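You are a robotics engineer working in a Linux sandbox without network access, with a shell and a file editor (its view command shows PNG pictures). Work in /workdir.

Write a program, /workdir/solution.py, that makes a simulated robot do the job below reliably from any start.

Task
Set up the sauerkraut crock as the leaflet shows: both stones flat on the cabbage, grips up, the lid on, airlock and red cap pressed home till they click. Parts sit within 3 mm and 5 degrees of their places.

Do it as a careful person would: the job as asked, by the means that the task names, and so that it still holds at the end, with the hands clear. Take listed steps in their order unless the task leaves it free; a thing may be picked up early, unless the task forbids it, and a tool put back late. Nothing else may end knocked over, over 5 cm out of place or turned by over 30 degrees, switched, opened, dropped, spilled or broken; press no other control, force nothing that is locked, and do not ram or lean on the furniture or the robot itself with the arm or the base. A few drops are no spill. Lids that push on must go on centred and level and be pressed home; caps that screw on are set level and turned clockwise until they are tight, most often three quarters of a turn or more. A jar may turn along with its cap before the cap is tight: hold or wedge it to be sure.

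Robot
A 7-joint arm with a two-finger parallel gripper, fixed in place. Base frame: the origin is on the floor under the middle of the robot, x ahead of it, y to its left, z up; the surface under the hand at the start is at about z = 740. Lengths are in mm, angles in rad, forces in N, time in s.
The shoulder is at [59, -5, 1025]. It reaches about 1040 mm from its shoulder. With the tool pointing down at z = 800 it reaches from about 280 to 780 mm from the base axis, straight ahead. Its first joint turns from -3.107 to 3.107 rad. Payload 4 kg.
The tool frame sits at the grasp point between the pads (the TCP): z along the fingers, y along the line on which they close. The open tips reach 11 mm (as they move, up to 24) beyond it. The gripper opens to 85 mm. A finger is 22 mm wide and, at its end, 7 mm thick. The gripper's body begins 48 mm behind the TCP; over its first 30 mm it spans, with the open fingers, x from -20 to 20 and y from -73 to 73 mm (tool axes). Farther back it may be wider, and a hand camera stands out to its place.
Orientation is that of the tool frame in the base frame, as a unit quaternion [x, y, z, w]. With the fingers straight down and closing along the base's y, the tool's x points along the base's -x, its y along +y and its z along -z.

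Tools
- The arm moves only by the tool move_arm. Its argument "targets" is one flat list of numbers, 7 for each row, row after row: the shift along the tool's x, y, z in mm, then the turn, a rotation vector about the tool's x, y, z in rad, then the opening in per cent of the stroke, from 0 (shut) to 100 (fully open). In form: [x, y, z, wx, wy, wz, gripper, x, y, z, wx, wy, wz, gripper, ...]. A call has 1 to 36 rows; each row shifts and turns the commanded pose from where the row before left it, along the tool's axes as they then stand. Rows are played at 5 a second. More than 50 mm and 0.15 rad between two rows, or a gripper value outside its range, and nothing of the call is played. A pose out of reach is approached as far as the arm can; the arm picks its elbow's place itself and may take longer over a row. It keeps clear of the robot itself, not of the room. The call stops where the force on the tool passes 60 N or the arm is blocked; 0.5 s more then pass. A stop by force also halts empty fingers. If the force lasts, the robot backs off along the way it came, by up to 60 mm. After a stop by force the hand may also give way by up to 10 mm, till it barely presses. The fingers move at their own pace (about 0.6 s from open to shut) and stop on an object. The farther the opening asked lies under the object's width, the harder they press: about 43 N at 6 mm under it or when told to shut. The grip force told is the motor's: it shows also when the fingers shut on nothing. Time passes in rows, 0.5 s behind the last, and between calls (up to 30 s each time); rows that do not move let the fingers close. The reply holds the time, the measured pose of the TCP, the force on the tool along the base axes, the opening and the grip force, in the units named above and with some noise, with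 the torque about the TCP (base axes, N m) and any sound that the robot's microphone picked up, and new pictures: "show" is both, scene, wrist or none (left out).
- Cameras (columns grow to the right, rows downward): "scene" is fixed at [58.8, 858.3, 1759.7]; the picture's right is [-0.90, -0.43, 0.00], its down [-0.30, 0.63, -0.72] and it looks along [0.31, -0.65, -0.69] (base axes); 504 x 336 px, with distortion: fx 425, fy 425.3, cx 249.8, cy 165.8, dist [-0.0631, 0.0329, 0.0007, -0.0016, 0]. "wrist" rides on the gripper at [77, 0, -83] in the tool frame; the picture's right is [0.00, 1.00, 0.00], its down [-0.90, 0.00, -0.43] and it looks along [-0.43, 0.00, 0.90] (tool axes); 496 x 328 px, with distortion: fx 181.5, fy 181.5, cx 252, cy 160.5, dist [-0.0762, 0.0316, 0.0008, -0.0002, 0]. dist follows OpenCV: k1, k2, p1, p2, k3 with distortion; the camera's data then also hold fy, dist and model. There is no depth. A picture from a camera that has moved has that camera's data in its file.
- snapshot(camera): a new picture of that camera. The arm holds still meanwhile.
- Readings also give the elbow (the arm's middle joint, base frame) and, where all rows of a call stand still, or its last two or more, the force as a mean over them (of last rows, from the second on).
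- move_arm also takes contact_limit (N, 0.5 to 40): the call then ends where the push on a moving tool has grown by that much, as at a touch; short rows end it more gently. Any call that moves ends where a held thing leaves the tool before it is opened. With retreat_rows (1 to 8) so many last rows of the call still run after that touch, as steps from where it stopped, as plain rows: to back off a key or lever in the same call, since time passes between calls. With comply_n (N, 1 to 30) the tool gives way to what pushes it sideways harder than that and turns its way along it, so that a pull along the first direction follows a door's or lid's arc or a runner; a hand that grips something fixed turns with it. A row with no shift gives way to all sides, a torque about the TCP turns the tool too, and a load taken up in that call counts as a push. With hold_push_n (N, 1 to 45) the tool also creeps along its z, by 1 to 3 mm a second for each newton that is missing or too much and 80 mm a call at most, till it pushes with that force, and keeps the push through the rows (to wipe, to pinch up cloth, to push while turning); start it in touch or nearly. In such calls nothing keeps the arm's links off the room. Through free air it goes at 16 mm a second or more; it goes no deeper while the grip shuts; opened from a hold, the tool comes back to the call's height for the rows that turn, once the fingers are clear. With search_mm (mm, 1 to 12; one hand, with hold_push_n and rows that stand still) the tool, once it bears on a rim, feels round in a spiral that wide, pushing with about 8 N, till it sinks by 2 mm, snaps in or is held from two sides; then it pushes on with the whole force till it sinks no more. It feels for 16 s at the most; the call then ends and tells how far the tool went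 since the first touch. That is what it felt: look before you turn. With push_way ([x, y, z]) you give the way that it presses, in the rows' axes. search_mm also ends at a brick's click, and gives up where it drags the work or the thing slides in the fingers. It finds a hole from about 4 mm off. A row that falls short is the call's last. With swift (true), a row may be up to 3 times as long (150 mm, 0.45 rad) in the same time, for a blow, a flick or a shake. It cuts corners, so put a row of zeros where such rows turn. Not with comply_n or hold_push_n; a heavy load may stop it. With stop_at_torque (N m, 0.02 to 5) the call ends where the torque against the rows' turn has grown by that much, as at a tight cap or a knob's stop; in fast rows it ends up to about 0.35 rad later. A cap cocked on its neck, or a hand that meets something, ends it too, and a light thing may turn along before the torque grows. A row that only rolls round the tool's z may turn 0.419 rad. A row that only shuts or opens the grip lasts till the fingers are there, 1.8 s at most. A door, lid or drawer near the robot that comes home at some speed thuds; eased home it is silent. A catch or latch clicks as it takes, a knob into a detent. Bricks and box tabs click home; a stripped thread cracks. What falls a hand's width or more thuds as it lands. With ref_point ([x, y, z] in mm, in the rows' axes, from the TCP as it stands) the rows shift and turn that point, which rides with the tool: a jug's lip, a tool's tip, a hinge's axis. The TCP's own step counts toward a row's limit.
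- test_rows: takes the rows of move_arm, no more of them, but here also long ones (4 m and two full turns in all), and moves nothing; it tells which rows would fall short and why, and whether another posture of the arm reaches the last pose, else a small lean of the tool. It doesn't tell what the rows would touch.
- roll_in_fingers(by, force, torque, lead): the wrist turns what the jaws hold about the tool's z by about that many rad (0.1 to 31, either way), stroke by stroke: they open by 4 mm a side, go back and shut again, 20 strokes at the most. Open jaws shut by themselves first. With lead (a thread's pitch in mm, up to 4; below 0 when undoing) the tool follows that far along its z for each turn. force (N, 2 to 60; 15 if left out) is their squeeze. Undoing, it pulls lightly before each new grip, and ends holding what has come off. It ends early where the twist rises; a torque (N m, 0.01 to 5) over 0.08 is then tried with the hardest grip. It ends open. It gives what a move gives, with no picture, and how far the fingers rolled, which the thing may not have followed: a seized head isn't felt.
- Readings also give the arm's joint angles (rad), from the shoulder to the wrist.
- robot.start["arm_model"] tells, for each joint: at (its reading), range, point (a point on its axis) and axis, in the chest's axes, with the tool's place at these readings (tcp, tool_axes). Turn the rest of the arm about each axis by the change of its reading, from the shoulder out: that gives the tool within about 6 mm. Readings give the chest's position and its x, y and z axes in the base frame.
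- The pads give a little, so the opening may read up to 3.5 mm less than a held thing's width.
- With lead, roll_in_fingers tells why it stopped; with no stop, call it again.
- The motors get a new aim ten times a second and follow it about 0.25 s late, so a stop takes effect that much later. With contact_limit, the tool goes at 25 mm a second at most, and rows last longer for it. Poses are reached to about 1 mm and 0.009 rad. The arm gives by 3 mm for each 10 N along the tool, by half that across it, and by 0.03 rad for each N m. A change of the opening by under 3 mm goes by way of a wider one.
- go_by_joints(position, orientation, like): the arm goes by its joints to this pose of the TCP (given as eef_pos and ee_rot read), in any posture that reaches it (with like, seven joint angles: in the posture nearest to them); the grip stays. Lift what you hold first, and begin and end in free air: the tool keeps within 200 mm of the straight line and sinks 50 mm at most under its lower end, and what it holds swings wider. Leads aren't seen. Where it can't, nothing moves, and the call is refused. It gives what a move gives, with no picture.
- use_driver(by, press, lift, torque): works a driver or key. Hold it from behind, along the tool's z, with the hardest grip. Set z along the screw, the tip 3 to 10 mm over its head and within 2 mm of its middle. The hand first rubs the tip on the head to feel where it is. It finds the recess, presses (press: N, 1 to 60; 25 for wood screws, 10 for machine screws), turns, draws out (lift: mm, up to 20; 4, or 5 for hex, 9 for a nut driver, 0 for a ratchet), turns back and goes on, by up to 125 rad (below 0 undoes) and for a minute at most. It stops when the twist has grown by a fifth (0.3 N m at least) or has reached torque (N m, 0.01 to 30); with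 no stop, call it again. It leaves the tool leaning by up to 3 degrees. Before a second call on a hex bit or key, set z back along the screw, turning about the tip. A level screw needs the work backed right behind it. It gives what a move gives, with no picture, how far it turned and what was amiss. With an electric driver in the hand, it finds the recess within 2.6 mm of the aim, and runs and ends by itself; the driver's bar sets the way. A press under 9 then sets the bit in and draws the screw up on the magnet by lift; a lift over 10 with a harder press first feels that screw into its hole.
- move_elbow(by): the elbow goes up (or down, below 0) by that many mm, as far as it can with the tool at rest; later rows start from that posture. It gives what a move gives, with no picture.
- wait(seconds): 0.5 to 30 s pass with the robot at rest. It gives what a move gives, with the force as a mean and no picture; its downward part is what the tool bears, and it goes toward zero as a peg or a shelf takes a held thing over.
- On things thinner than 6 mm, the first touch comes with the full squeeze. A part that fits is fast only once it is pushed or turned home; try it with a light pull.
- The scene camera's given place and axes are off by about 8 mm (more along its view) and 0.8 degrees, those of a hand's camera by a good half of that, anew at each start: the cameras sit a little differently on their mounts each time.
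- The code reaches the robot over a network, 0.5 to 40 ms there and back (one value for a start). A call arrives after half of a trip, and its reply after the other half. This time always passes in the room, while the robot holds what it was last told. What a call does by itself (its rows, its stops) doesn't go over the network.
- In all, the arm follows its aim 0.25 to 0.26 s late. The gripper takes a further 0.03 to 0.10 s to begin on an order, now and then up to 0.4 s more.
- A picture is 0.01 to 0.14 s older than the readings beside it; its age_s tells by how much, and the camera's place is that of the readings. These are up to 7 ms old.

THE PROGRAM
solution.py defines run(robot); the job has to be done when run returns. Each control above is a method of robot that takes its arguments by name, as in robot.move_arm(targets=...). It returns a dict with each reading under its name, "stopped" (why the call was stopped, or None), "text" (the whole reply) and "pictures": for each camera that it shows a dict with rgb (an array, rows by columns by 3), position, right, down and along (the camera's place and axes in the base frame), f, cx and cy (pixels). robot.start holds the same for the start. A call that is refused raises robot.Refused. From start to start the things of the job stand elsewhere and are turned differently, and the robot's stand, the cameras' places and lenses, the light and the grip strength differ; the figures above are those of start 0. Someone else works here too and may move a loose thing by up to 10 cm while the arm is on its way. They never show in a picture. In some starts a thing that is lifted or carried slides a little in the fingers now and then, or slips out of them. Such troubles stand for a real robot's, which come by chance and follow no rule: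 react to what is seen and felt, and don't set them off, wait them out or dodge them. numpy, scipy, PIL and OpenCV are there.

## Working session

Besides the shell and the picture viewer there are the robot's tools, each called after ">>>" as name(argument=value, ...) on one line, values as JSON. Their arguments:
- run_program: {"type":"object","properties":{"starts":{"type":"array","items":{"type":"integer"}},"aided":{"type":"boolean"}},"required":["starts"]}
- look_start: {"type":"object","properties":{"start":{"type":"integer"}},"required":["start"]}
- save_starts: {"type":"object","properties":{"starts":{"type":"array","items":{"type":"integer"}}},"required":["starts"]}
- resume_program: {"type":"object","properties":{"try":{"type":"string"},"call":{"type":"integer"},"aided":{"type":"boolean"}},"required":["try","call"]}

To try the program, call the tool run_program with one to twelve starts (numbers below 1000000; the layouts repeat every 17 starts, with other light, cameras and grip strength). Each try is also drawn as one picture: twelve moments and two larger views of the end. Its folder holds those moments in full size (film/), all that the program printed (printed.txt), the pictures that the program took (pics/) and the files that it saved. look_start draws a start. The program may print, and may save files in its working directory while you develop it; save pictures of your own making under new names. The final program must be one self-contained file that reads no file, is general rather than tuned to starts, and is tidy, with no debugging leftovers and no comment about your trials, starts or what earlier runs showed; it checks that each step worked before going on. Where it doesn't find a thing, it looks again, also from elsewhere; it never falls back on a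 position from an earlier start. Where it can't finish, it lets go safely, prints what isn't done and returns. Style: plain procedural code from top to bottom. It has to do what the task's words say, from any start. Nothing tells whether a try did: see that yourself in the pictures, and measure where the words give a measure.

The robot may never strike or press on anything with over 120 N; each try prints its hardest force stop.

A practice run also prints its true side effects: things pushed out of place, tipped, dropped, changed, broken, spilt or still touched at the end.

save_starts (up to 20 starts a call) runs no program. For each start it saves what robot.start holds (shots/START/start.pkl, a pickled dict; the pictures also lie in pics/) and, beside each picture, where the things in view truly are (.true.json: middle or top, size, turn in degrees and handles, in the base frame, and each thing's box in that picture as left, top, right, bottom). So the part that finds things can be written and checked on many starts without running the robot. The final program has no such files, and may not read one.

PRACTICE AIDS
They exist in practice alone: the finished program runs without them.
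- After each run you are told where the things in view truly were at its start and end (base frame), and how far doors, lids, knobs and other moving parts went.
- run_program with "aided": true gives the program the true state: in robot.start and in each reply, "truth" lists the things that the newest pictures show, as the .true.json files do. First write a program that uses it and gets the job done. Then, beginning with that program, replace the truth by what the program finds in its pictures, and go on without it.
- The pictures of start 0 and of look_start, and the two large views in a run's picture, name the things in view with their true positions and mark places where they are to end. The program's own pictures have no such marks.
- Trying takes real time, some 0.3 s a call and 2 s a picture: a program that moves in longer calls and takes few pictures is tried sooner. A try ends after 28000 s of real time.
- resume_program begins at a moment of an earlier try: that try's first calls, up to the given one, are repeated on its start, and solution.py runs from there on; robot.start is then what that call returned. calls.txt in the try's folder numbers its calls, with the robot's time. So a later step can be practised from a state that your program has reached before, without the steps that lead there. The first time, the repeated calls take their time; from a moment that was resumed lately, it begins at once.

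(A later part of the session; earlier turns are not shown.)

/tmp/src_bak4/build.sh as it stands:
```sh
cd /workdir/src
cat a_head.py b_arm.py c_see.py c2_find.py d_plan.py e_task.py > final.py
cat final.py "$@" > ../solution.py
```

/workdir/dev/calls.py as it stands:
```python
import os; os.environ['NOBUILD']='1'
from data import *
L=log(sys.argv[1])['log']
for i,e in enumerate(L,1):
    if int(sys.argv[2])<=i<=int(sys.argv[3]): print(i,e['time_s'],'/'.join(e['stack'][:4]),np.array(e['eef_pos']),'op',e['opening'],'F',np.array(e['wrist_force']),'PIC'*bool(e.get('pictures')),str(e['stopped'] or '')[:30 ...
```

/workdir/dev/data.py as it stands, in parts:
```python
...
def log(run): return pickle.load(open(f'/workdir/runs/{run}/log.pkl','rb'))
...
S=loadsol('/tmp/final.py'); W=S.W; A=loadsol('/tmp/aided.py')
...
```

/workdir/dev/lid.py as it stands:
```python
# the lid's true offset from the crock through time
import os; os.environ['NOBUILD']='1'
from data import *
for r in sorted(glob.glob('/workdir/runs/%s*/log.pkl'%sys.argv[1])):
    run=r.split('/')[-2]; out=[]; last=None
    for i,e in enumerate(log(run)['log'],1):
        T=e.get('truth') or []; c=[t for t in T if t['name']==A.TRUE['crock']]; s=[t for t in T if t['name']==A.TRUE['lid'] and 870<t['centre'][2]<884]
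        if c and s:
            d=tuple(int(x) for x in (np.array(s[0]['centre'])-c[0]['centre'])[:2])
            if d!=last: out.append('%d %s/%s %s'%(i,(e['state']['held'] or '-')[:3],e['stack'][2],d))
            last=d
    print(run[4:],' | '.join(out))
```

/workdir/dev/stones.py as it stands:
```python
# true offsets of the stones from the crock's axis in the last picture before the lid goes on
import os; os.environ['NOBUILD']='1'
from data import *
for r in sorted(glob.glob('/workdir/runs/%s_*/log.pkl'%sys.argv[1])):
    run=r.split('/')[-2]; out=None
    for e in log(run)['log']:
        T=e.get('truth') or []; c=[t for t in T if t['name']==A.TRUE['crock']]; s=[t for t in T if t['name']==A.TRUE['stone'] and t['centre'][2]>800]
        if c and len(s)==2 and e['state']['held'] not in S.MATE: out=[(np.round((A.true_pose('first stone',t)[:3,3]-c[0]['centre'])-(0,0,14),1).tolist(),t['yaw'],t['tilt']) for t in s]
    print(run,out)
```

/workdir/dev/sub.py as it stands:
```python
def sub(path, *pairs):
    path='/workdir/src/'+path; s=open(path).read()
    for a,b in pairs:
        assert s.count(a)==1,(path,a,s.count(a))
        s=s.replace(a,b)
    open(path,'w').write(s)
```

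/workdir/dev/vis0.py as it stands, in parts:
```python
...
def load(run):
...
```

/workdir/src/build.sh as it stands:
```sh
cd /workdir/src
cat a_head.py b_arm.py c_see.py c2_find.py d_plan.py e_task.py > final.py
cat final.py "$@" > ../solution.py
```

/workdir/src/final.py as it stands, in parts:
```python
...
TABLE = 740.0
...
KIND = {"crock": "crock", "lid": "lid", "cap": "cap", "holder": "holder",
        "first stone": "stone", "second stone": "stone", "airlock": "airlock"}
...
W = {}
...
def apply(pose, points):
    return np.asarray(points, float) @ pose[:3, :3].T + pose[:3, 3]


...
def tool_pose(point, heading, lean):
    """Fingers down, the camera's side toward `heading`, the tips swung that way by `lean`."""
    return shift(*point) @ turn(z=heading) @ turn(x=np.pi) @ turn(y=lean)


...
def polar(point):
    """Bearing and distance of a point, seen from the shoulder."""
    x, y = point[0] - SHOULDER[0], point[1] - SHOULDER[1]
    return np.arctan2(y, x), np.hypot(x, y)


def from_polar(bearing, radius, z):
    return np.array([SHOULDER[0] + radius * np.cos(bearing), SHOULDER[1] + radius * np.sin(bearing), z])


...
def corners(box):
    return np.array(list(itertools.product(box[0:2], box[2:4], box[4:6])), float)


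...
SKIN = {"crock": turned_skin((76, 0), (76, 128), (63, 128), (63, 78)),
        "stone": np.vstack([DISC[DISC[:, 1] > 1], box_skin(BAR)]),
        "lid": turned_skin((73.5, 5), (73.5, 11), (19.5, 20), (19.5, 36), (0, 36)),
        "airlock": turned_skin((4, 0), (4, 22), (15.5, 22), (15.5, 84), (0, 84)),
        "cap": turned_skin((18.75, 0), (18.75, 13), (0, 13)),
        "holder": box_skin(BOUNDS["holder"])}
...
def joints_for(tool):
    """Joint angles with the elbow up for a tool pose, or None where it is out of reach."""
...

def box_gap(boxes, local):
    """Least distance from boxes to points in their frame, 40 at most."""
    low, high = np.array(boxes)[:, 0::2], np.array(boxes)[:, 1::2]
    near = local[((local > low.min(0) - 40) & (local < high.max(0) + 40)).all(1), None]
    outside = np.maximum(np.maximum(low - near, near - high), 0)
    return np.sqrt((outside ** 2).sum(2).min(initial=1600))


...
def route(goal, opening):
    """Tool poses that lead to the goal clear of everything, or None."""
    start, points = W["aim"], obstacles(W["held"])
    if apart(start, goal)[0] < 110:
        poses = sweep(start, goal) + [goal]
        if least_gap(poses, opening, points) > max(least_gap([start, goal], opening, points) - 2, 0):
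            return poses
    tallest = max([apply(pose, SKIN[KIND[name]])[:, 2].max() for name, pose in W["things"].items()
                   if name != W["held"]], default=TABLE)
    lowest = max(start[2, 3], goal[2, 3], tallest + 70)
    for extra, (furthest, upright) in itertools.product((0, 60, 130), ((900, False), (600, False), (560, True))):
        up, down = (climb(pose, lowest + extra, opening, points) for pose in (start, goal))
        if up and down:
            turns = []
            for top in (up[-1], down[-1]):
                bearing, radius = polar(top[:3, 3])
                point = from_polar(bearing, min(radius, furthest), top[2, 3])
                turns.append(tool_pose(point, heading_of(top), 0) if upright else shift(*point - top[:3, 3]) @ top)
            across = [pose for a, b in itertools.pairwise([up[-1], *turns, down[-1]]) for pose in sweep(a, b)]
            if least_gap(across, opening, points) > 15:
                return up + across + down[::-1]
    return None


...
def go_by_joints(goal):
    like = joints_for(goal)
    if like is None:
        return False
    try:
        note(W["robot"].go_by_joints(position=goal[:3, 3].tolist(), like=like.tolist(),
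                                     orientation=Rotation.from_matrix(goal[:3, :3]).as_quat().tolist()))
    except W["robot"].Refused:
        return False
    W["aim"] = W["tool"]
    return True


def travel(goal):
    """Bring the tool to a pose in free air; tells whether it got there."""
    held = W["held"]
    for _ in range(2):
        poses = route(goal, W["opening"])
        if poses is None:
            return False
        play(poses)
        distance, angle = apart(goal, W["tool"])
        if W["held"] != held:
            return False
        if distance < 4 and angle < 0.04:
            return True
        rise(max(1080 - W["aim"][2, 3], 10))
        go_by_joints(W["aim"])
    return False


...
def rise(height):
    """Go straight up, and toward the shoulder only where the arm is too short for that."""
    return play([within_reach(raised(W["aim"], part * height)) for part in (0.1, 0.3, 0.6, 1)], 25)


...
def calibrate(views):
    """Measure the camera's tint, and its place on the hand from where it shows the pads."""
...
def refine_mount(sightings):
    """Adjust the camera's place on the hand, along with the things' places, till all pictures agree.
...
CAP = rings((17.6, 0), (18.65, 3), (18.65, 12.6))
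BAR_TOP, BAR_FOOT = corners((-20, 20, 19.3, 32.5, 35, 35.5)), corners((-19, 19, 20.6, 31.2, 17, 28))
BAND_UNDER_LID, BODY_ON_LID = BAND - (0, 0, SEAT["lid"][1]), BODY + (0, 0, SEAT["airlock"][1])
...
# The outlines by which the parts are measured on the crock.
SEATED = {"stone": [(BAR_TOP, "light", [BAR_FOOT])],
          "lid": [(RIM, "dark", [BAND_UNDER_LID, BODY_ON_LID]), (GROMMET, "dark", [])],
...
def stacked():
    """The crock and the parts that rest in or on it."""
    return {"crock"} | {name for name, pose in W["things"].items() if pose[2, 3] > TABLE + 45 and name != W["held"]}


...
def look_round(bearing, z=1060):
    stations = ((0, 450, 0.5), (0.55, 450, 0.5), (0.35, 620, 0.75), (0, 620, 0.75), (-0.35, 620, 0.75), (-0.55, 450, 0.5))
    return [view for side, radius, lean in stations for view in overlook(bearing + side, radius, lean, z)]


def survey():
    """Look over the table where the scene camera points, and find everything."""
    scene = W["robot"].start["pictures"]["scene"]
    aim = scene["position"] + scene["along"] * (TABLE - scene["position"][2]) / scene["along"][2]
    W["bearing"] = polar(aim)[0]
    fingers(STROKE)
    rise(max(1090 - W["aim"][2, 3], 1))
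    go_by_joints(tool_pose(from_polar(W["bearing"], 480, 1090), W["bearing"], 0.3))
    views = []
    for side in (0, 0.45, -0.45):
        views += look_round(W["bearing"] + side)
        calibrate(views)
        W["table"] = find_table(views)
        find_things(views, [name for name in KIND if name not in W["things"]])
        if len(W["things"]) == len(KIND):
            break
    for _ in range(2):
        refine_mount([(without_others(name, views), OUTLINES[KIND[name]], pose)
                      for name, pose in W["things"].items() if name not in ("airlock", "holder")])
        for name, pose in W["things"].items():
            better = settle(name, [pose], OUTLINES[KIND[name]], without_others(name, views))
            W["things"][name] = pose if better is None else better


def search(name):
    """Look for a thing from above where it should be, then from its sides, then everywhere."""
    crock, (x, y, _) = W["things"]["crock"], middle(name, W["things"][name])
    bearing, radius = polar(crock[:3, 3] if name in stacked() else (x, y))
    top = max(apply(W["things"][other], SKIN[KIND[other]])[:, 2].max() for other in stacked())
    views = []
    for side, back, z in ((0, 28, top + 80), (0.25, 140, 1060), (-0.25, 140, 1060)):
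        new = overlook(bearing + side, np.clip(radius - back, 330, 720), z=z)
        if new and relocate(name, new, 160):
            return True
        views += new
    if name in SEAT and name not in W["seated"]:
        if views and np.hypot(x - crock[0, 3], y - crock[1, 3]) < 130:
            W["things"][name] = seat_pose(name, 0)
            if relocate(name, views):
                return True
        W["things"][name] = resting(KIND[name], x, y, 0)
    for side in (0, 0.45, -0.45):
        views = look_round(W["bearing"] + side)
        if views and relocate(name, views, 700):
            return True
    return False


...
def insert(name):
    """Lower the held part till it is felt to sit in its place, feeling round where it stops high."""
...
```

```bash
cd /workdir; cat > /tmp/b.py <<'E'
import os; os.environ['NOBUILD']='1'
import sys; sys.path.insert(0,'/workdir/dev')
from data import *
rows={}
for d in sorted(glob.glob('/workdir/runs/02[2-5]_start*')):
    if not os.path.exists(d+'/log.pkl'): continue
    L=pickle.load(open(d+'/log.pkl','rb')); st=L['start']; n=int(d.split('start')[1])
    if 'scene' not in st['pictures']: continue
    sc=st['pictures']['scene']; b=S.polar(sc['position']+sc['along']*(740-sc['position'][2])/sc['along'][2])
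    g=[e for e in L['log'] if e['fn']=='go_by_joints' and 'survey' in e['stack'][:3]]
    print(n%17,n,'bear %.2f r %.0f'%b,np.array(st['eef_pos']),np.round(st['joint angles'],1),len(g), 'startbear %.2f'%S.polar(st['eef_pos'])[0])
E
python3 /tmp/b.py | sort -n | awk '{print}' | cut -c1-140
```

```text
0 51 bear -0.15 r 594 [ 507.7 -194.  1020.6] [-0.   0.5  0.7  1.4 -0.3  1.4 -2.5] 1 startbear -0.41
0 68 bear -0.27 r 568 [ 505.3 -200.9 1037.4] [ 0.   0.5  0.7  1.3 -0.3  1.4 -2.4] 1 startbear -0.42
0 85 bear 0.45 r 535 [ 465.2  -53.5 1020.3] [ 0.8  0.6  1.6  1.7 -0.6  1.5 -2.3] 1 startbear -0.13
1 52 bear -0.37 r 668 [ 406.1 -215.6 1096.6] [-0.2  0.2  0.5  1.4 -0.1  1.5 -2.5] 1 startbear -0.56
1 69 bear -0.13 r 594 [ 306.3 -343.1 1036.6] [-0.9  0.3  0.   1.6 -0.   1.3 -2.2] 1 startbear -0.95
1 86 bear -0.34 r 770 [ 465.2 -281.2 1077.7] [-0.4  0.5  0.4  1.2 -0.2  1.5 -2.4] 1 startbear -0.61
2 53 bear 0.01 r 572 [ 434.9 -149.5 1071.6] [-0.1  0.2  0.4  1.5 -0.1  1.4 -2.7] 1 startbear -0.38
2 70 bear 0.25 r 724 [ 381.4 -228.  1129.5] [-0.2  0.2  0.5  1.4 -0.1  1.6 -2.4] 1 startbear -0.62
2 87 bear 0.29 r 828 [ 457.1   47.2 1074.2] [-0.6  0.4 -1.1  1.5  0.3  1.5  2.7] 1 startbear 0.12
3 54 bear 0.03 r 558 [ 426.5  172.3 1120. ] [-0.   0.3 -0.6  1.4  0.2  1.6  2.6] 1 startbear 0.44
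3 71 bear -0.01 r 521 [ 538.5  -72.4 1024.3] [ 0.3  0.5  0.7  1.4 -0.3  1.4 -2.7] 1 startbear -0.15
3 88 bear -0.30 r 684 [ 299.9 -348.6 1020.5] [-1.   0.3  0.   1.6 -0.   1.3 -2.2] 1 startbear -0.97
4 55 bear 0.15 r 544 [ 323.1  270.7 1072.5] [0.8 0.2 0.  1.6 0.  1.4 2.3] 1 startbear 0.80
4 72 bear -0.10 r 514 [ 375.6  265.  1127.3] [ 0.7  0.2 -0.   1.3  0.   1.6  2.4] 1 startbear 0.70
4 89 bear -0.07 r 501 [ 414.  -200.4 1110.2] [-0.2  0.2  0.4  1.4 -0.1  1.5 -2.5] 1 startbear -0.52
5 73 bear 0.20 r 520 [ 470.2   68.8 1045.7] [-0.5  0.5 -1.1  1.5  0.4  1.4  2.6] 1 startbear 0.17
6 57 bear -0.32 r 599 [ 357.7 -260.9 1108.8] [-0.6  0.2  0.2  1.4 -0.   1.5 -2.4] 1 startbear -0.72
6 74 bear -0.01 r 551 [ 453.7  -73.8 1100.8] [ 0.1  0.2  0.3  1.5 -0.1  1.5 -2.9] 1 startbear -0.19
7 58 bear 0.20 r 643 [ 463.1 -244.1 1073.8] [-0.2  0.4  0.6  1.3 -0.2  1.5 -2.4] 1 startbear -0.54
7 75 bear 0.23 r 586 [ 452.7   80.9 1091. ] [-0.6  0.5 -1.3  1.4  0.4  1.6  2.5] 1 startbear 0.20
8 76 bear 0.94 r 659 [ 202.9  316.7 1118.4] [ 1.1  0.1 -0.   1.5  0.   1.5  2. ] 1 startbear 1.15
9 60 bear 0.32 r 606 [ 494.5 -225.7 1030.1] [-0.1  0.5  0.6  1.3 -0.3  1.4 -2.4] 1 startbear -0.48
9 77 bear 0.31 r 607 [ 458.9   30.8 1084.1] [-0.8  0.7 -1.6  1.5  0.7  1.7  2.4] 1 startbear 0.08
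10 61 bear 0.38 r 565 [ 458.6   36.7 1113.3] [-0.7  0.6 -1.5  1.4  0.6  1.7  2.5] 1 startbear 0.09
10 78 bear 0.19 r 554 [ 467.6  -47.3 1125.8] [ 0.8  0.6  1.7  1.4 -0.6  1.8 -2.4] 1 startbear -0.12
11 62 bear 1.09 r 658 [ 257.3  381.  1060.9] [ 1.1  0.3 -0.1  1.5  0.   1.4  2. ] 1 startbear 1.09
11 79 bear 1.18 r 722 [  54.1  372.4 1088.1] [ 1.6  0.1 -0.   1.6  0.   1.4  1.6] 1 startbear 1.59
12 80 bear 0.71 r 642 [ 236.4  394.4 1088. ] [ 1.3  0.3  0.2  1.4 -0.1  1.5  2.1] 1 startbear 1.15
13 64 bear 1.63 r 554 [ -27.7  459.1 1021.6] [ 1.6  0.4 -0.2  1.4  0.1  1.3  1.3] 0 startbear 1.76
13 81 bear 1.51 r 619 [  -8.3  376.1 1077.6] [ 1.7  0.2 -0.1  1.6  0.   1.4  1.4] 0 startbear 1.75
14 65 bear -0.25 r 567 [ 521.8  -87.6 1031.1] [ 0.3  0.5  0.8  1.4 -0.3  1.4 -2.7] 1 startbear -0.19
14 82 bear -0.03 r 620 [ 414.9  198.5 1043.8] [ 0.   0.3 -0.6  1.6  0.2  1.3  2.4] 1 startbear 0.51
15 66 bear 0.79 r 573 [ 450.4  -64.4 1060.5] [-2.4 -0.7 -1.4  1.5 -0.7  1.7 -2.2] 1 startbear -0.16
15 83 bear 0.79 r 622 [ 467.2  248.1 1071.8] [ 0.3  0.4 -0.4  1.3  0.2  1.5  2.5] 1 startbear 0.55
16 67 bear -0.39 r 580 [ 210.2 -311.9 1104.2] [-1.1  0.1  0.   1.6 -0.   1.5 -2. ] 1 startbear -1.12
16 84 bear -0.42 r 784 [ 459.6   14.2 1099.6] [-0.8  0.6 -1.5  1.4  0.6  1.7  2.5] 1 startbear 0.04
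```

```bash
cd /workdir; cat > /tmp/b.py <<'E'
import os; os.environ['NOBUILD']='1'
import sys; sys.path.insert(0,'/workdir/dev')
from data import *
import json
for d in sorted(glob.glob('/workdir/runs/02[2-5]_start*')):
    if not os.path.exists(d+'/log.pkl'): continue
    L=pickle.load(open(d+'/log.pkl','rb')); st=L['start']; n=int(d.split('start')[1])
    if 'scene' not in st['pictures']: continue
    sc=st['pictures']['scene']; b=S.polar(sc['position']+sc['along']*(740-sc['position'][2])/sc['along'][2])
    P=np.array([S.polar(t['centre']) for t in st['truth'] if 'leaf' not in t['name']])
    print(n%17,n,'bear %.2f'%b[0],'things bearing %.2f %.2f  radius %.0f %.0f'%(P[:,0].min(),P[:,0].max(),P[:,1].min(),P[:,1].max()), len(P))
E
python3 /tmp/b.py | sort -n | cut -c1-140
```

```text
0 51 bear -0.15 things bearing -0.24 0.64  radius 359 661 6
0 68 bear -0.27 things bearing -0.24 0.64  radius 359 661 6
0 85 bear 0.45 things bearing -0.24 0.66  radius 359 661 7
1 52 bear -0.37 things bearing -0.64 0.29  radius 374 709 6
1 69 bear -0.13 things bearing -0.64 0.29  radius 374 709 6
1 86 bear -0.34 things bearing -0.64 0.29  radius 374 709 6
2 53 bear 0.01 things bearing -0.29 0.70  radius 483 706 6
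2 70 bear 0.25 things bearing -0.29 0.70  radius 483 706 6
2 87 bear 0.29 things bearing -0.29 0.70  radius 483 706 6
3 54 bear 0.03 things bearing -0.68 0.35  radius 429 739 7
3 71 bear -0.01 things bearing -0.68 0.35  radius 429 739 7
3 88 bear -0.30 things bearing -0.68 0.18  radius 429 739 6
4 55 bear 0.15 things bearing -0.43 0.61  radius 393 746 7
4 72 bear -0.10 things bearing -0.43 0.61  radius 393 746 7
4 89 bear -0.07 things bearing -0.43 0.48  radius 393 746 6
5 73 bear 0.20 things bearing -0.57 0.49  radius 451 749 7
6 57 bear -0.32 things bearing -0.62 0.42  radius 377 771 6
6 74 bear -0.01 things bearing -0.62 0.42  radius 377 771 7
7 58 bear 0.20 things bearing -0.48 0.28  radius 400 779 6
7 75 bear 0.23 things bearing -0.48 0.28  radius 400 778 7
8 76 bear 0.94 things bearing 0.38 1.14  radius 516 836 6
9 60 bear 0.32 things bearing -0.40 0.61  radius 530 774 6
9 77 bear 0.31 things bearing -0.40 0.61  radius 530 774 6
10 61 bear 0.38 things bearing -0.29 0.87  radius 468 690 6
10 78 bear 0.19 things bearing -0.29 0.87  radius 468 690 6
11 62 bear 1.09 things bearing 0.52 1.33  radius 495 792 7
11 79 bear 1.18 things bearing 0.52 1.33  radius 495 792 6
12 80 bear 0.71 things bearing 0.42 1.29  radius 518 814 7
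13 64 bear 1.63 things bearing 1.02 2.04  radius 399 818 7
13 81 bear 1.51 things bearing 1.02 1.75  radius 399 818 6
14 65 bear -0.25 things bearing -0.62 0.50  radius 527 758 6
14 82 bear -0.03 things bearing -0.62 0.54  radius 527 758 7
15 66 bear 0.79 things bearing 0.29 1.10  radius 521 759 6
15 83 bear 0.79 things bearing 0.29 1.10  radius 520 759 6
16 67 bear -0.39 things bearing -0.62 0.34  radius 447 773 6
16 84 bear -0.42 things bearing -0.62 0.35  radius 447 773 7
```

```bash
cd /workdir/dev; python3 - <<'E'
from sub import sub
sub('b_arm.py',
('''def box_gap(boxes, local):''','''def highest(names):
    """The height of the top of these things, but for a held one."""
    return max([apply(W["things"][name], SKIN[KIND[name]])[:, 2].max() for name in names if name != W["held"]] + [TABLE])


def box_gap(boxes, local):'''),
('''    tallest = max([apply(pose, SKIN[KIND[name]])[:, 2].max() for name, pose in W["things"].items()
                   if name != W["held"]], default=TABLE)
    lowest = max(start[2, 3], goal[2, 3], tallest + 70)
''','''    lowest = max(start[2, 3], goal[2, 3], highest(W["things"]) + 70)
'''),
('''    like = joints_for(goal)
    if like is None:
        return False
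''','''    """Go to a pose with the elbow up, if the tool is high enough to swing; tells whether it went."""
    like = joints_for(goal)
    if like is None or W["tool"][2, 3] < highest(W["things"]) + 110:
        return False
'''),
('''def travel(goal):
    """Bring the tool to a pose in free air; tells whether it got there."""
    held = W["held"]
    for _ in range(2):
''','''def untangle(here):
    """Rise and bring the arm into a plain posture: where it is if `here` allows, or else toward the front."""
    rise(max(1090 - W["aim"][2, 3], 10))
    bearings = np.clip(W["bearing"], -1, 1) * np.array([1, 0.5, 0])
    for goal in [W["aim"]] * here + [tool_pose(from_polar(bearing, 480, 1090), bearing, 0.3) for bearing in bearings]:
        if go_by_joints(goal):
            break


def travel(goal):
    """Bring the tool to a pose in free air; tells whether it got there."""
    held = W["held"]
    for attempt in range(3):
'''),
('''        rise(max(1080 - W["aim"][2, 3], 10))
        go_by_joints(W["aim"])
''','''        untangle(here=attempt == 0)
'''))
sub('e_task.py',
('''    rise(max(1090 - W["aim"][2, 3], 1))
    go_by_joints(tool_pose(from_polar(W["bearing"], 480, 1090), W["bearing"], 0.3))
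''','''    untangle(here=False)
'''),
('''        views += look_round(W["bearing"] + side)
        calibrate(views)
''','''        views += look_round(W["bearing"] + side)
        if len(views) < 3:
            continue
        calibrate(views)
'''),
('''    for _ in range(2):
        refine_mount(''','''    for _ in range(2 * bool(W["things"])):
        refine_mount('''),
('''    top = max(apply(W["things"][other], SKIN[KIND[other]])[:, 2].max() for other in stacked())
''',''),
('((0, 28, top + 80),','((0, 28, highest(stacked()) + 80),'))
sub('c2_find.py',
('BAR_TOP, BAR_FOOT = corners((-20, 20, 19.3, 32.5, 35, 35.5)), corners((-19, 19, 20.6, 31.2, 17, 28))','BAR_TOP = corners((-20, 20, 19.3, 32.5, 35, 35.5))'),
('[(BAR_TOP, "light", [BAR_FOOT])]','[(BAR_TOP, "light", [])]'))
E
cd ..; sh src/build.sh shim_log.py shim_check.py; cp src/final.py /tmp/final.py; python3 -c "import ast;ast.parse(open('solution.py').read())"
```

```text
(no output)
```

>>> run_program(starts=[81,98,115,96,90,91,92,93], aided=true)

```text
start 81: the program ran to its end; ended at 432 s after 206 calls; force stops 0; side effects: none; picture: runs/027_start81/film.png
truly, at the start (base frame, mm): stoneware crock middle [186.0, 613.0, 804.0], turned -174.0 degrees; weighting stone middle [80.0, 398.0, 758.0], turned 51.0 degrees; weighting stone middle [365.0, 495.0, 758.0], turned 162.0 degrees; crock lid middle [-66.0, 709.0, 758.0], turned -81.0 degrees; airlock middle [68.0, 540.0, 756.0], turned 1.0 degrees; red airlock cap middle [395.0, 746.0, 746.0], turned 6.0 degrees
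truly, at the end (base frame, mm): stoneware crock middle [186.0, 613.0, 804.0], turned -174.0 degrees; crock lid middle [183.0, 614.0, 879.0], turned -105.0 degrees; airlock middle [183.0, 614.0, 917.0], turned 99.0 degrees; red airlock cap middle [183.0, 614.0, 956.0], turned 22.0 degrees
  see 31 first stone False moved 0 err [81.1  5.8  0. ] dbg 0.06 0.00
  see 33 first stone False moved 0 err [81.1  5.8  0. ] dbg 0.45 0.19
  see 36 first stone True moved 81 err [0.7 1.2 0. ] dbg 0.83 0.99
fir stop 0.2; sec stop 0.9; lid stop 0.9;   hand 119 airlock [-1.4 -0.1 -2.6] tilt 90
  hand 125 airlock [-2.7 -0.2 -1.1] tilt 105
  ! 132 258.9 ['play', 'travel', 'overlook', 'search'] [] stopped in row 8: the arm was blocked (arm near the robot's body); the commanded pose is now the measured one [ 28.3 508.4 912.5] 50.7
  see 138 airlock True moved 11 err [-0.3  0.6 -0.5] dbg 0.51 0.85
  ! 140 280.2 ['play', 'travel', 'approach', 'pick'] [] stopped in row 7: the arm was blocked (arm near the robot's body); the commanded pose is now the measured one [ 32.9 491.9 978.9] 57.0
  ! 143 290.5 ['play', 'travel', 'approach', 'pick'] [] stopped in row 18: the arm was blocked (arm near the robot's body); the commanded pose is now the measured one [ 141.7  495.8 1089.7] 57.0
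  ! 146 301.7 ['play', 'travel', 'approach', 'pick'] [] stopped in row 18: the arm was blocked (arm near the robot's body); the commanded pose is now the measured one [ 142.1  494.7 1090.6] 57.0
  hand 164 airlock [-1.   0.7 -1.6] tilt 1
  hand 167 airlock [-0.7  0.5 -1.9] tilt 5
air stop 10.4; cap stop 0.7; The crock is set up.
END done ['airlock', 'cap', 'first stone', 'lid', 'second stone'] t 432.1 calls 204 pics 40 cpu 29

start 98: the program ran to its end; ended at 335 s after 159 calls; force stops 0; side effects: none; picture: runs/027_start98/film.png
truly, at the start (base frame, mm): stoneware crock middle [186.0, 613.0, 804.0], turned -174.0 degrees; weighting stone middle [80.0, 398.0, 758.0], turned 51.0 degrees; weighting stone middle [365.0, 495.0, 758.0], turned 162.0 degrees; crock lid middle [-66.0, 709.0, 758.0], turned -81.0 degrees; airlock middle [68.0, 540.0, 756.0], turned 1.0 degrees; red airlock cap middle [395.0, 746.0, 746.0], turned 6.0 degrees; airlock holder middle [-245.0, 600.0, 756.0], turned 0.0 degrees
truly, at the end (base frame, mm): stoneware crock middle [186.0, 613.0, 804.0], turned -174.0 degrees; crock lid middle [185.0, 613.0, 879.0], turned -111.0 degrees; airlock middle [185.0, 613.0, 917.0], turned 83.0 degrees; red airlock cap middle [185.0, 613.0, 956.0], turned 21.0 degrees
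fir stop 0.3; sec stop 0.5; lid stop -0.0; air stop 1.4;   hand 146 cap [-1.1  0.4  2.2] tilt 0
cap stop -1.9; The crock is set up.
END done ['airlock', 'cap', 'first stone', 'lid', 'second stone'] t 334.6 calls 159 pics 33 cpu 26

start 115: the program ran to its end; ended at 442 s after 209 calls; force stops 0; side effects: none; picture: runs/027_start115/film.png
truly, at the start (base frame, mm): stoneware crock middle [186.0, 613.0, 804.0], turned -174.0 degrees; weighting stone middle [80.0, 398.0, 758.0], turned 51.0 degrees; weighting stone middle [365.0, 495.0, 758.0], turned 162.0 degrees; crock lid middle [-66.0, 709.0, 758.0], turned -81.0 degrees; airlock middle [68.0, 540.0, 756.0], turned 1.0 degrees; red airlock cap middle [395.0, 746.0, 746.0], turned 6.0 degrees; airlock holder middle [-245.0, 600.0, 756.0], turned 0.0 degrees
truly, at the end (base frame, mm): stoneware crock middle [186.0, 613.0, 804.0], turned -174.0 degrees; crock lid middle [184.0, 612.0, 879.0], turned -111.0 degrees; airlock middle [184.0, 612.0, 917.0], turned 80.0 degrees; red airlock cap middle [184.0, 612.0, 956.0], turned 78.0 degrees; airlock holder middle [-245.0, 600.0, 756.0], turned 0.0 degrees
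  see 26 first stone False moved 0 err [ 59.6 -23.9   0. ] dbg 0.07 0.00
  see 28 first stone True moved 64 err [-0.   0.5  0. ] dbg 0.70 0.80
fir stop 0.4; sec stop 0.4; lid stop 0.2; air stop -0.0;   ! 145 303.9 ['play', 'travel', 'hover', 'line_up'] ['heard: thud'] stopped in row 11: the held thing left the tool; the commanded pose is now the measured one [383.3 722.1 985. ] 0.0
  see 150 cap True moved 100 err [0.2 0.1 0.5] dbg 0.21 1.00
cap stop 0.9; The crock is set up.
END done ['airlock', 'cap', 'first stone', 'lid', 'second stone'] t 442.0 calls 209 pics 43 cpu 29

start 96: the program ran to its end; ended at 344 s after 167 calls; force stops 0; side effects: none; picture: runs/027_start96/film.png
truly, at the start (base frame, mm): stoneware crock middle [560.0, 288.0, 804.0], turned -129.0 degrees; weighting stone middle [338.0, 409.0, 758.0], turned -118.0 degrees; weighting stone middle [723.0, 433.0, 758.0], turned 109.0 degrees; crock lid middle [467.0, 593.0, 758.0], turned 52.0 degrees; airlock middle [226.0, 686.0, 756.0], turned 108.0 degrees; red airlock cap middle [578.0, 466.0, 746.0], turned 148.0 degrees
truly, at the end (base frame, mm): stoneware crock middle [560.0, 288.0, 804.0], turned -129.0 degrees; crock lid middle [561.0, 288.0, 879.0], turned 22.0 degrees; airlock middle [561.0, 288.0, 917.0], turned -172.0 degrees; red airlock cap middle [561.0, 288.0, 956.0], turned 133.0 degrees
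fir stop 0.1;   ! 54 111.8 ['play', 'travel', 'hover', 'line_up'] [] stopped in row 7: the held thing left the tool; the commanded pose is now the measured one [721.6 433.5 895.4] 0.1
  see 58 second stone True moved 9 err [2.1 0.6 0. ] dbg 0.83 0.96
sec stop 0.3; lid stop 0.4; air stop 1.8; cap stop 1.3; The crock is set up.
END done ['airlock', 'cap', 'first stone', 'lid', 'second stone'] t 343.7 calls 167 pics 36 cpu 24

start 90: the program ran to its end; ended at 325 s after 148 calls; force stops 0; side effects: none; picture: runs/027_start90/film.png
truly, at the start (base frame, mm): stoneware crock middle [664.0, -126.0, 804.0], turned -6.0 degrees; weighting stone middle [457.0, 213.0, 758.0], turned -105.0 degrees; weighting stone middle [463.0, -259.0, 758.0], turned 115.0 degrees; crock lid middle [668.0, 69.0, 758.0], turned -1.0 degrees; airlock middle [776.0, 217.0, 756.0], turned -142.0 degrees; red airlock cap middle [800.0, -117.0, 746.0], turned 145.0 degrees
truly, at the end (base frame, mm): stoneware crock middle [664.0, -126.0, 804.0], turned -6.0 degrees; crock lid middle [665.0, -126.0, 879.0], turned -15.0 degrees; airlock middle [665.0, -126.0, 917.0], turned -65.0 degrees; red airlock cap middle [665.0, -126.0, 956.0], turned 160.0 degrees
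fir stop 0.3; sec stop 0.7; lid stop 0.2;   see 104 airlock True moved 11 err [ 0.4  1.9 -0.5] dbg 0.52 0.88
air stop 1.2; cap stop 1.2; The crock is set up.
END done ['airlock', 'cap', 'first stone', 'lid', 'second stone'] t 325.1 calls 148 pics 33 cpu 28

start 91: the program ran to its end; ended at 316 s after 144 calls; force stops 0; side effects: none; picture: runs/027_start91/film.png
truly, at the start (base frame, mm): stoneware crock middle [664.0, -145.0, 804.0], turned 158.0 degrees; weighting stone middle [435.0, -43.0, 758.0], turned -164.0 degrees; weighting stone middle [743.0, -357.0, 758.0], turned 66.0 degrees; crock lid middle [701.0, 89.0, 758.0], turned -86.0 degrees; airlock middle [527.0, 206.0, 756.0], turned 131.0 degrees; red airlock cap middle [472.0, -296.0, 746.0], turned -1.0 degrees; airlock holder middle [565.0, 144.0, 756.0], turned -93.0 degrees
truly, at the end (base frame, mm): stoneware crock middle [664.0, -145.0, 804.0], turned 158.0 degrees; crock lid middle [662.0, -144.0, 879.0], turned -116.0 degrees; airlock middle [662.0, -144.0, 917.0], turned 1.0 degrees; red airlock cap middle [662.0, -144.0, 956.0], turned -15.0 degrees; airlock holder middle [565.0, 144.0, 756.0], turned -93.0 degrees
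fir stop 0.1; sec stop 0.4; lid stop 0.2; air stop 0.3; cap stop 0.8; The crock is set up.
END done ['airlock', 'cap', 'first stone', 'lid', 'second stone'] t 316.2 calls 144 pics 33 cpu 23

start 92: the program ran to its end; ended at 355 s after 170 calls; force stops 0; side effects: none; picture: runs/027_start92/film.png
truly, at the start (base frame, mm): stoneware crock middle [708.0, -128.0, 804.0], turned -119.0 degrees; weighting stone middle [458.0, -43.0, 758.0], turned 47.0 degrees; weighting stone middle [524.0, -242.0, 758.0], turned 129.0 degrees; crock lid middle [525.0, 133.0, 758.0], turned -18.0 degrees; airlock middle [797.0, 192.0, 756.0], turned 113.0 degrees; red airlock cap middle [768.0, -323.0, 746.0], turned 55.0 degrees; airlock holder middle [687.0, 164.0, 756.0], turned -55.0 degrees
truly, at the end (base frame, mm): stoneware crock middle [708.0, -128.0, 804.0], turned -119.0 degrees; crock lid middle [708.0, -127.0, 879.0], turned -93.0 degrees; airlock middle [708.0, -127.0, 917.0], turned 175.0 degrees; red airlock cap middle [708.0, -127.0, 956.0], turned 69.0 degrees; airlock holder middle [687.0, 164.0, 756.0], turned -55.0 degrees
fir stop 0.2; sec stop 0.0; lid stop 0.0; air stop 1.6; cap stop 1.0; The crock is set up.
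END done ['airlock', 'cap', 'first stone', 'lid', 'second stone'] t 355.1 calls 170 pics 33 cpu 24

start 93: the program ran to its end; ended at 376 s after 184 calls; force stops 0; side effects: none; picture: runs/027_start93/film.png
truly, at the start (base frame, mm): stoneware crock middle [538.0, 478.0, 804.0], turned -44.0 degrees; weighting stone middle [352.0, 426.0, 758.0], turned 132.0 degrees; weighting stone middle [675.0, 246.0, 758.0], turned 29.0 degrees; crock lid middle [494.0, 715.0, 758.0], turned -44.0 degrees; airlock middle [353.0, 637.0, 756.0], turned -144.0 degrees; red airlock cap middle [696.0, 519.0, 746.0], turned -110.0 degrees; airlock holder middle [315.0, 603.0, 756.0], turned -54.0 degrees
truly, at the end (base frame, mm): stoneware crock middle [538.0, 478.0, 804.0], turned -44.0 degrees; crock lid middle [538.0, 479.0, 879.0], turned -30.0 degrees; airlock middle [538.0, 479.0, 917.0], turned 16.0 degrees; red airlock cap middle [538.0, 479.0, 956.0], turned -111.0 degrees; airlock holder middle [315.0, 603.0, 756.0], turned -54.0 degrees
  ! 28 71.1 ['play', 'travel', 'overlook', 'search'] [] stopped in row 2: the held thing left the tool; the commanded pose is now the measured one [354.6 430.4 857.4] 0.0
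  see 35 first stone True moved 18 err [0.4 1.1 0. ] dbg 0.86 0.99
fir stop 0.1; sec stop -0.1; lid stop 0.1; air stop 1.7;   see 161 cap False moved 0 err [-27.3 -66.7   0.5] dbg -0.00 0.00
  see 163 cap True moved 73 err [-0.1  0.7  0.5] dbg 0.83 0.81
cap stop -0.1; The crock is set up.
END done ['airlock', 'cap', 'first stone', 'lid', 'second stone'] t 376.4 calls 184 pics 39 cpu 25
```

```bash
cd /workdir/dev; python3 calls.py 027_start81 108 152 | cut -c1-190; python3 lid.py 027; python3 stones.py 027
```

```text
108 216.8 fingers/overlook/search/set_in_place [179.7 586.5 977. ] op 85.2 F [ 0.1  0.  -0.4]  
109 217.5 look/overlook/search/set_in_place [179.7 586.5 976.9] op 85.2 F [-0.5  0.5 -0.4] PIC 
110 221.3 fingers/approach/pick/move [179.7 586.5 976.9] op 57.3 F [-0.3  0.2 -0.4]  
111 225.7 play/travel/approach/pick [ 67.8 530.6 836.4] op 57.3 F [ 0.9 -0.2  0.4]  
112 226.5 look/approach/pick/move [ 67.9 530.4 836.7] op 57.3 F [ 0.1  0.5 -0.2] PIC 
113 227.6 play/approach/pick/move [ 67.4 529.6 821. ] op 57.3 F [ 0.4 -0.4  1.1]  
114 230.9 play/feel/lower/approach [ 66.8 529.1 764.7] op 57.3 F [ 0.1  0.7 -0.4]  
115 231.6 look/approach/pick/move [ 67.1 529.3 765.1] op 57.3 F [ 0.8 -0.1 -0.6] PIC 
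116 233.0 fingers/grasp/pick/move [ 67.1 529.3 765.1] op 31.8 F [-0.1  0.1 -0.1]  
117 234.6 play/rise/pick/move [ 68.4 529.  836.3] op 31.8 F [-0.2  1.1 -0.6]  
118 238.3 play/travel/hover/set_down [ 26.9 509.5 810.1] op 31.2 F [ 0.2 -0.4  0. ]  
119 239.1 look/hover/set_down/move [ 26.9 509.6 809.8] op 31.2 F [-1.   0.2 -0.4] PIC 
120 241.1 play/set_down/move/set_in_place [ 26.4 509.1 783.9] op 31.2 F [-0.7  0.   1.1]  
121 243.3 play/feel/lower/set_down [ 25.8 508.7 771.6] op 31.2 F [ 0.3 -0.5 -0.1]  stopped in row 8: the force on
122 244.4 play/feel/lower/set_down [ 25.5 508.9 771.6] op 31.2 F [ 0.2 -0.7  1. ]  stopped in row 3: the force on
123 245.9 play/rise/set_down/move [ 26.  508.8 840.6] op 31.2 F [-0.8 -0.2 -0.9]  
124 247.1 play/travel/hover/set_down [ 26.1 509.  802.7] op 31.2 F [ 0.3 -0.1  0.1]  
125 247.8 look/hover/set_down/<genexpr> [ 26.  509.1 803.2] op 31.2 F [-0.1 -0.2 -0.1] PIC 
126 249.5 play/set_down/<genexpr>/put_aside [ 26.4 508.7 786. ] op 31.2 F [ 0.1 -0.4 -0.1]  
127 252.0 play/feel/lower/set_down [ 27.5 509.4 771.1] op 31.2 F [1.  0.4 0.5]  stopped in row 10: the force o
128 253.1 play/feel/lower/set_down [ 27.5 509.4 771.1] op 31.2 F [0.  0.2 0.4]  stopped in row 3: the force on
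129 254.0 fingers/let_go/put_aside/move [ 28.3 509.2 771.3] op 50.7 F [ 0.6  0.4 -0.2]  
130 255.5 play/rise/let_go/put_aside [ 26.4 510.4 840.4] op 50.7 F [ 0.2 -0.2 -0.2]  
131 256.8 play/rise/let_go/put_aside [ 26.6 510.3 839.9] op 50.7 F [-0.2  0.6 -0.2]  
132 258.9 play/travel/overlook/search [ 28.3 508.4 912.5] op 50.7 F [-0.1  0.2  0.7]  stopped in row 8: the arm was 
133 261.2 play/rise/untangle/travel [  29.2  508.9 1091. ] op 50.7 F [-0.1 -1.1 -0.1]  
134 267.2 go_by_joints/untangle/travel/overlook [ 319.9  403.2 1089.7] op 50.7 F [-0.6 -0.5 -0.2]  
135 272.2 play/travel/overlook/search [ 38.3 481.3 979.2] op 50.7 F [0.5 0.  0.1]  
136 273.5 play/travel/overlook/search [ 38.6 481.3 979.5] op 50.7 F [-0.1  0.   0.3]  
137 274.4 fingers/overlook/search/set_in_place [ 38.6 481.3 979.5] op 85.1 F [-0.3  0.2 -0.2]  
138 275.1 look/overlook/search/set_in_place [ 38.6 481.3 979.5] op 85.1 F [ 1.1  0.  -0.3] PIC 
139 276.9 fingers/approach/pick/move [ 38.6 481.3 979.5] op 57.0 F [ 0.1  0.  -0.1]  
140 280.2 play/travel/approach/pick [ 32.9 491.9 978.9] op 57.0 F [ 0.3 -0.2 -0.4]  stopped in row 7: the arm was 
141 281.9 play/rise/untangle/travel [  32.8  492.8 1089.8] op 57.0 F [ 0.7  0.5 -0.7]  
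142 285.7 go_by_joints/untangle/travel/approach [ 319.1  403.6 1089.7] op 57.0 F [ 0.7 -0.1  0. ]  
143 290.5 play/travel/approach/pick [ 141.7  495.8 1089.7] op 57.0 F [ 0.2  0.  -1.1]  stopped in row 18: the arm was
144 291.8 play/rise/untangle/travel [ 142.3  495.8 1099.8] op 57.0 F [ 0.1  0.3 -0.4]  
145 297.2 go_by_joints/untangle/travel/approach [ 319.1  403.6 1089.7] op 57.0 F [ 0.7 -0.2  0. ]  
146 301.7 play/travel/approach/pick [ 142.1  494.7 1090.6] op 57.0 F [ 0.8 -0.5 -0.1]  stopped in row 18: the arm was
147 303.0 play/rise/untangle/travel [ 141.4  494.9 1100.5] op 57.0 F [0.6 0.2 1.2]  
148 308.4 go_by_joints/untangle/travel/approach [ 319.2  403.4 1090.4] op 57.0 F [-0.4  0.4 -0.3]  
149 313.5 play/travel/overlook/search [ 37.8 486.1 977.4] op 57.0 F [-0.7 -0.4  0.1]  
150 314.5 fingers/overlook/search/set_in_place [ 38.  486.4 977.7] op 85.3 F [ 0.1 -0.1 -0.1]  
151 315.2 look/overlook/search/set_in_place [ 38.  486.3 977.5] op 85.3 F [-0.7  0.5  1.5] PIC 
152 317.0 fingers/approach/pick/move [ 38.  486.3 977.6] op 57.4 F [ 0.8  0.8 -0.5]  
start115 87 lid/lower (-2, 1) | 88 lid/press (-2, 0) | 128 air/lower (-2, -1)
start81 103 lid/lower (-1, 1) | 169 air/lower (-2, 1) | 170 air/lower (-3, 0) | 173 air/bed_in (-3, 1) | 195 cap/lower (-3, 0) | 196 cap/press (-3, 1)
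start90 79 lid/lower (1, 0) | 120 air/press (2, 0) | 140 cap/press (1, 0)
start91 76 lid/lower (-1, 0) | 78 -/move (-1, 1) | 136 cap/lower (-2, 1)
start92 93 lid/lower (-1, 1) | 139 air/press (-2, 1) | 161 cap/lower (-1, 1) | 162 cap/press (0, 1)
start93 107 lid/lower (0, 1) | 147 air/lower (-1, 1) | 177 cap/press (0, 1)
start96 98 lid/lower (1, 0) | 99 lid/press (1, 1) | 138 air/lower (1, 0)
start98 85 lid/lower (-1, -1) | 130 air/press (-1, 0)
027_start115 [([-0.0, 0.2, 0.0], 75.0, 0), ([-1.1, 0.3, 0.0], -104.0, 0)]
027_start81 [([1.0, -0.8, 0.0], 75.0, 0), ([-2.0, -0.2, 0.0], -105.0, 0)]
027_start90 [([0.2, -1.0, 0.0], -15.0, 0), ([0.8, 1.0, 0.0], 165.0, 0)]
027_start91 [([-2.2, 1.2, 0.0], -135.0, 0), ([-0.5, 1.1, 0.0], 43.0, 0)]
027_start92 [([0.2, -1.0, 0.0], -15.0, 0), ([0.3, 1.8, 0.0], 164.0, 0)]
027_start93 [([-1.0, 1.0, 0.0], -120.0, 0), ([0.7, -0.5, 0.0], 59.0, 0)]
027_start96 [([0.0, 2.0, 0.0], -120.0, 0), ([2.0, 0.0, 0.0], 60.0, 0)]
027_start98 [([-0.0, 0.2, 0.0], 75.0, 0), ([-0.8, 1.3, 0.0], -106.0, 0)]
```

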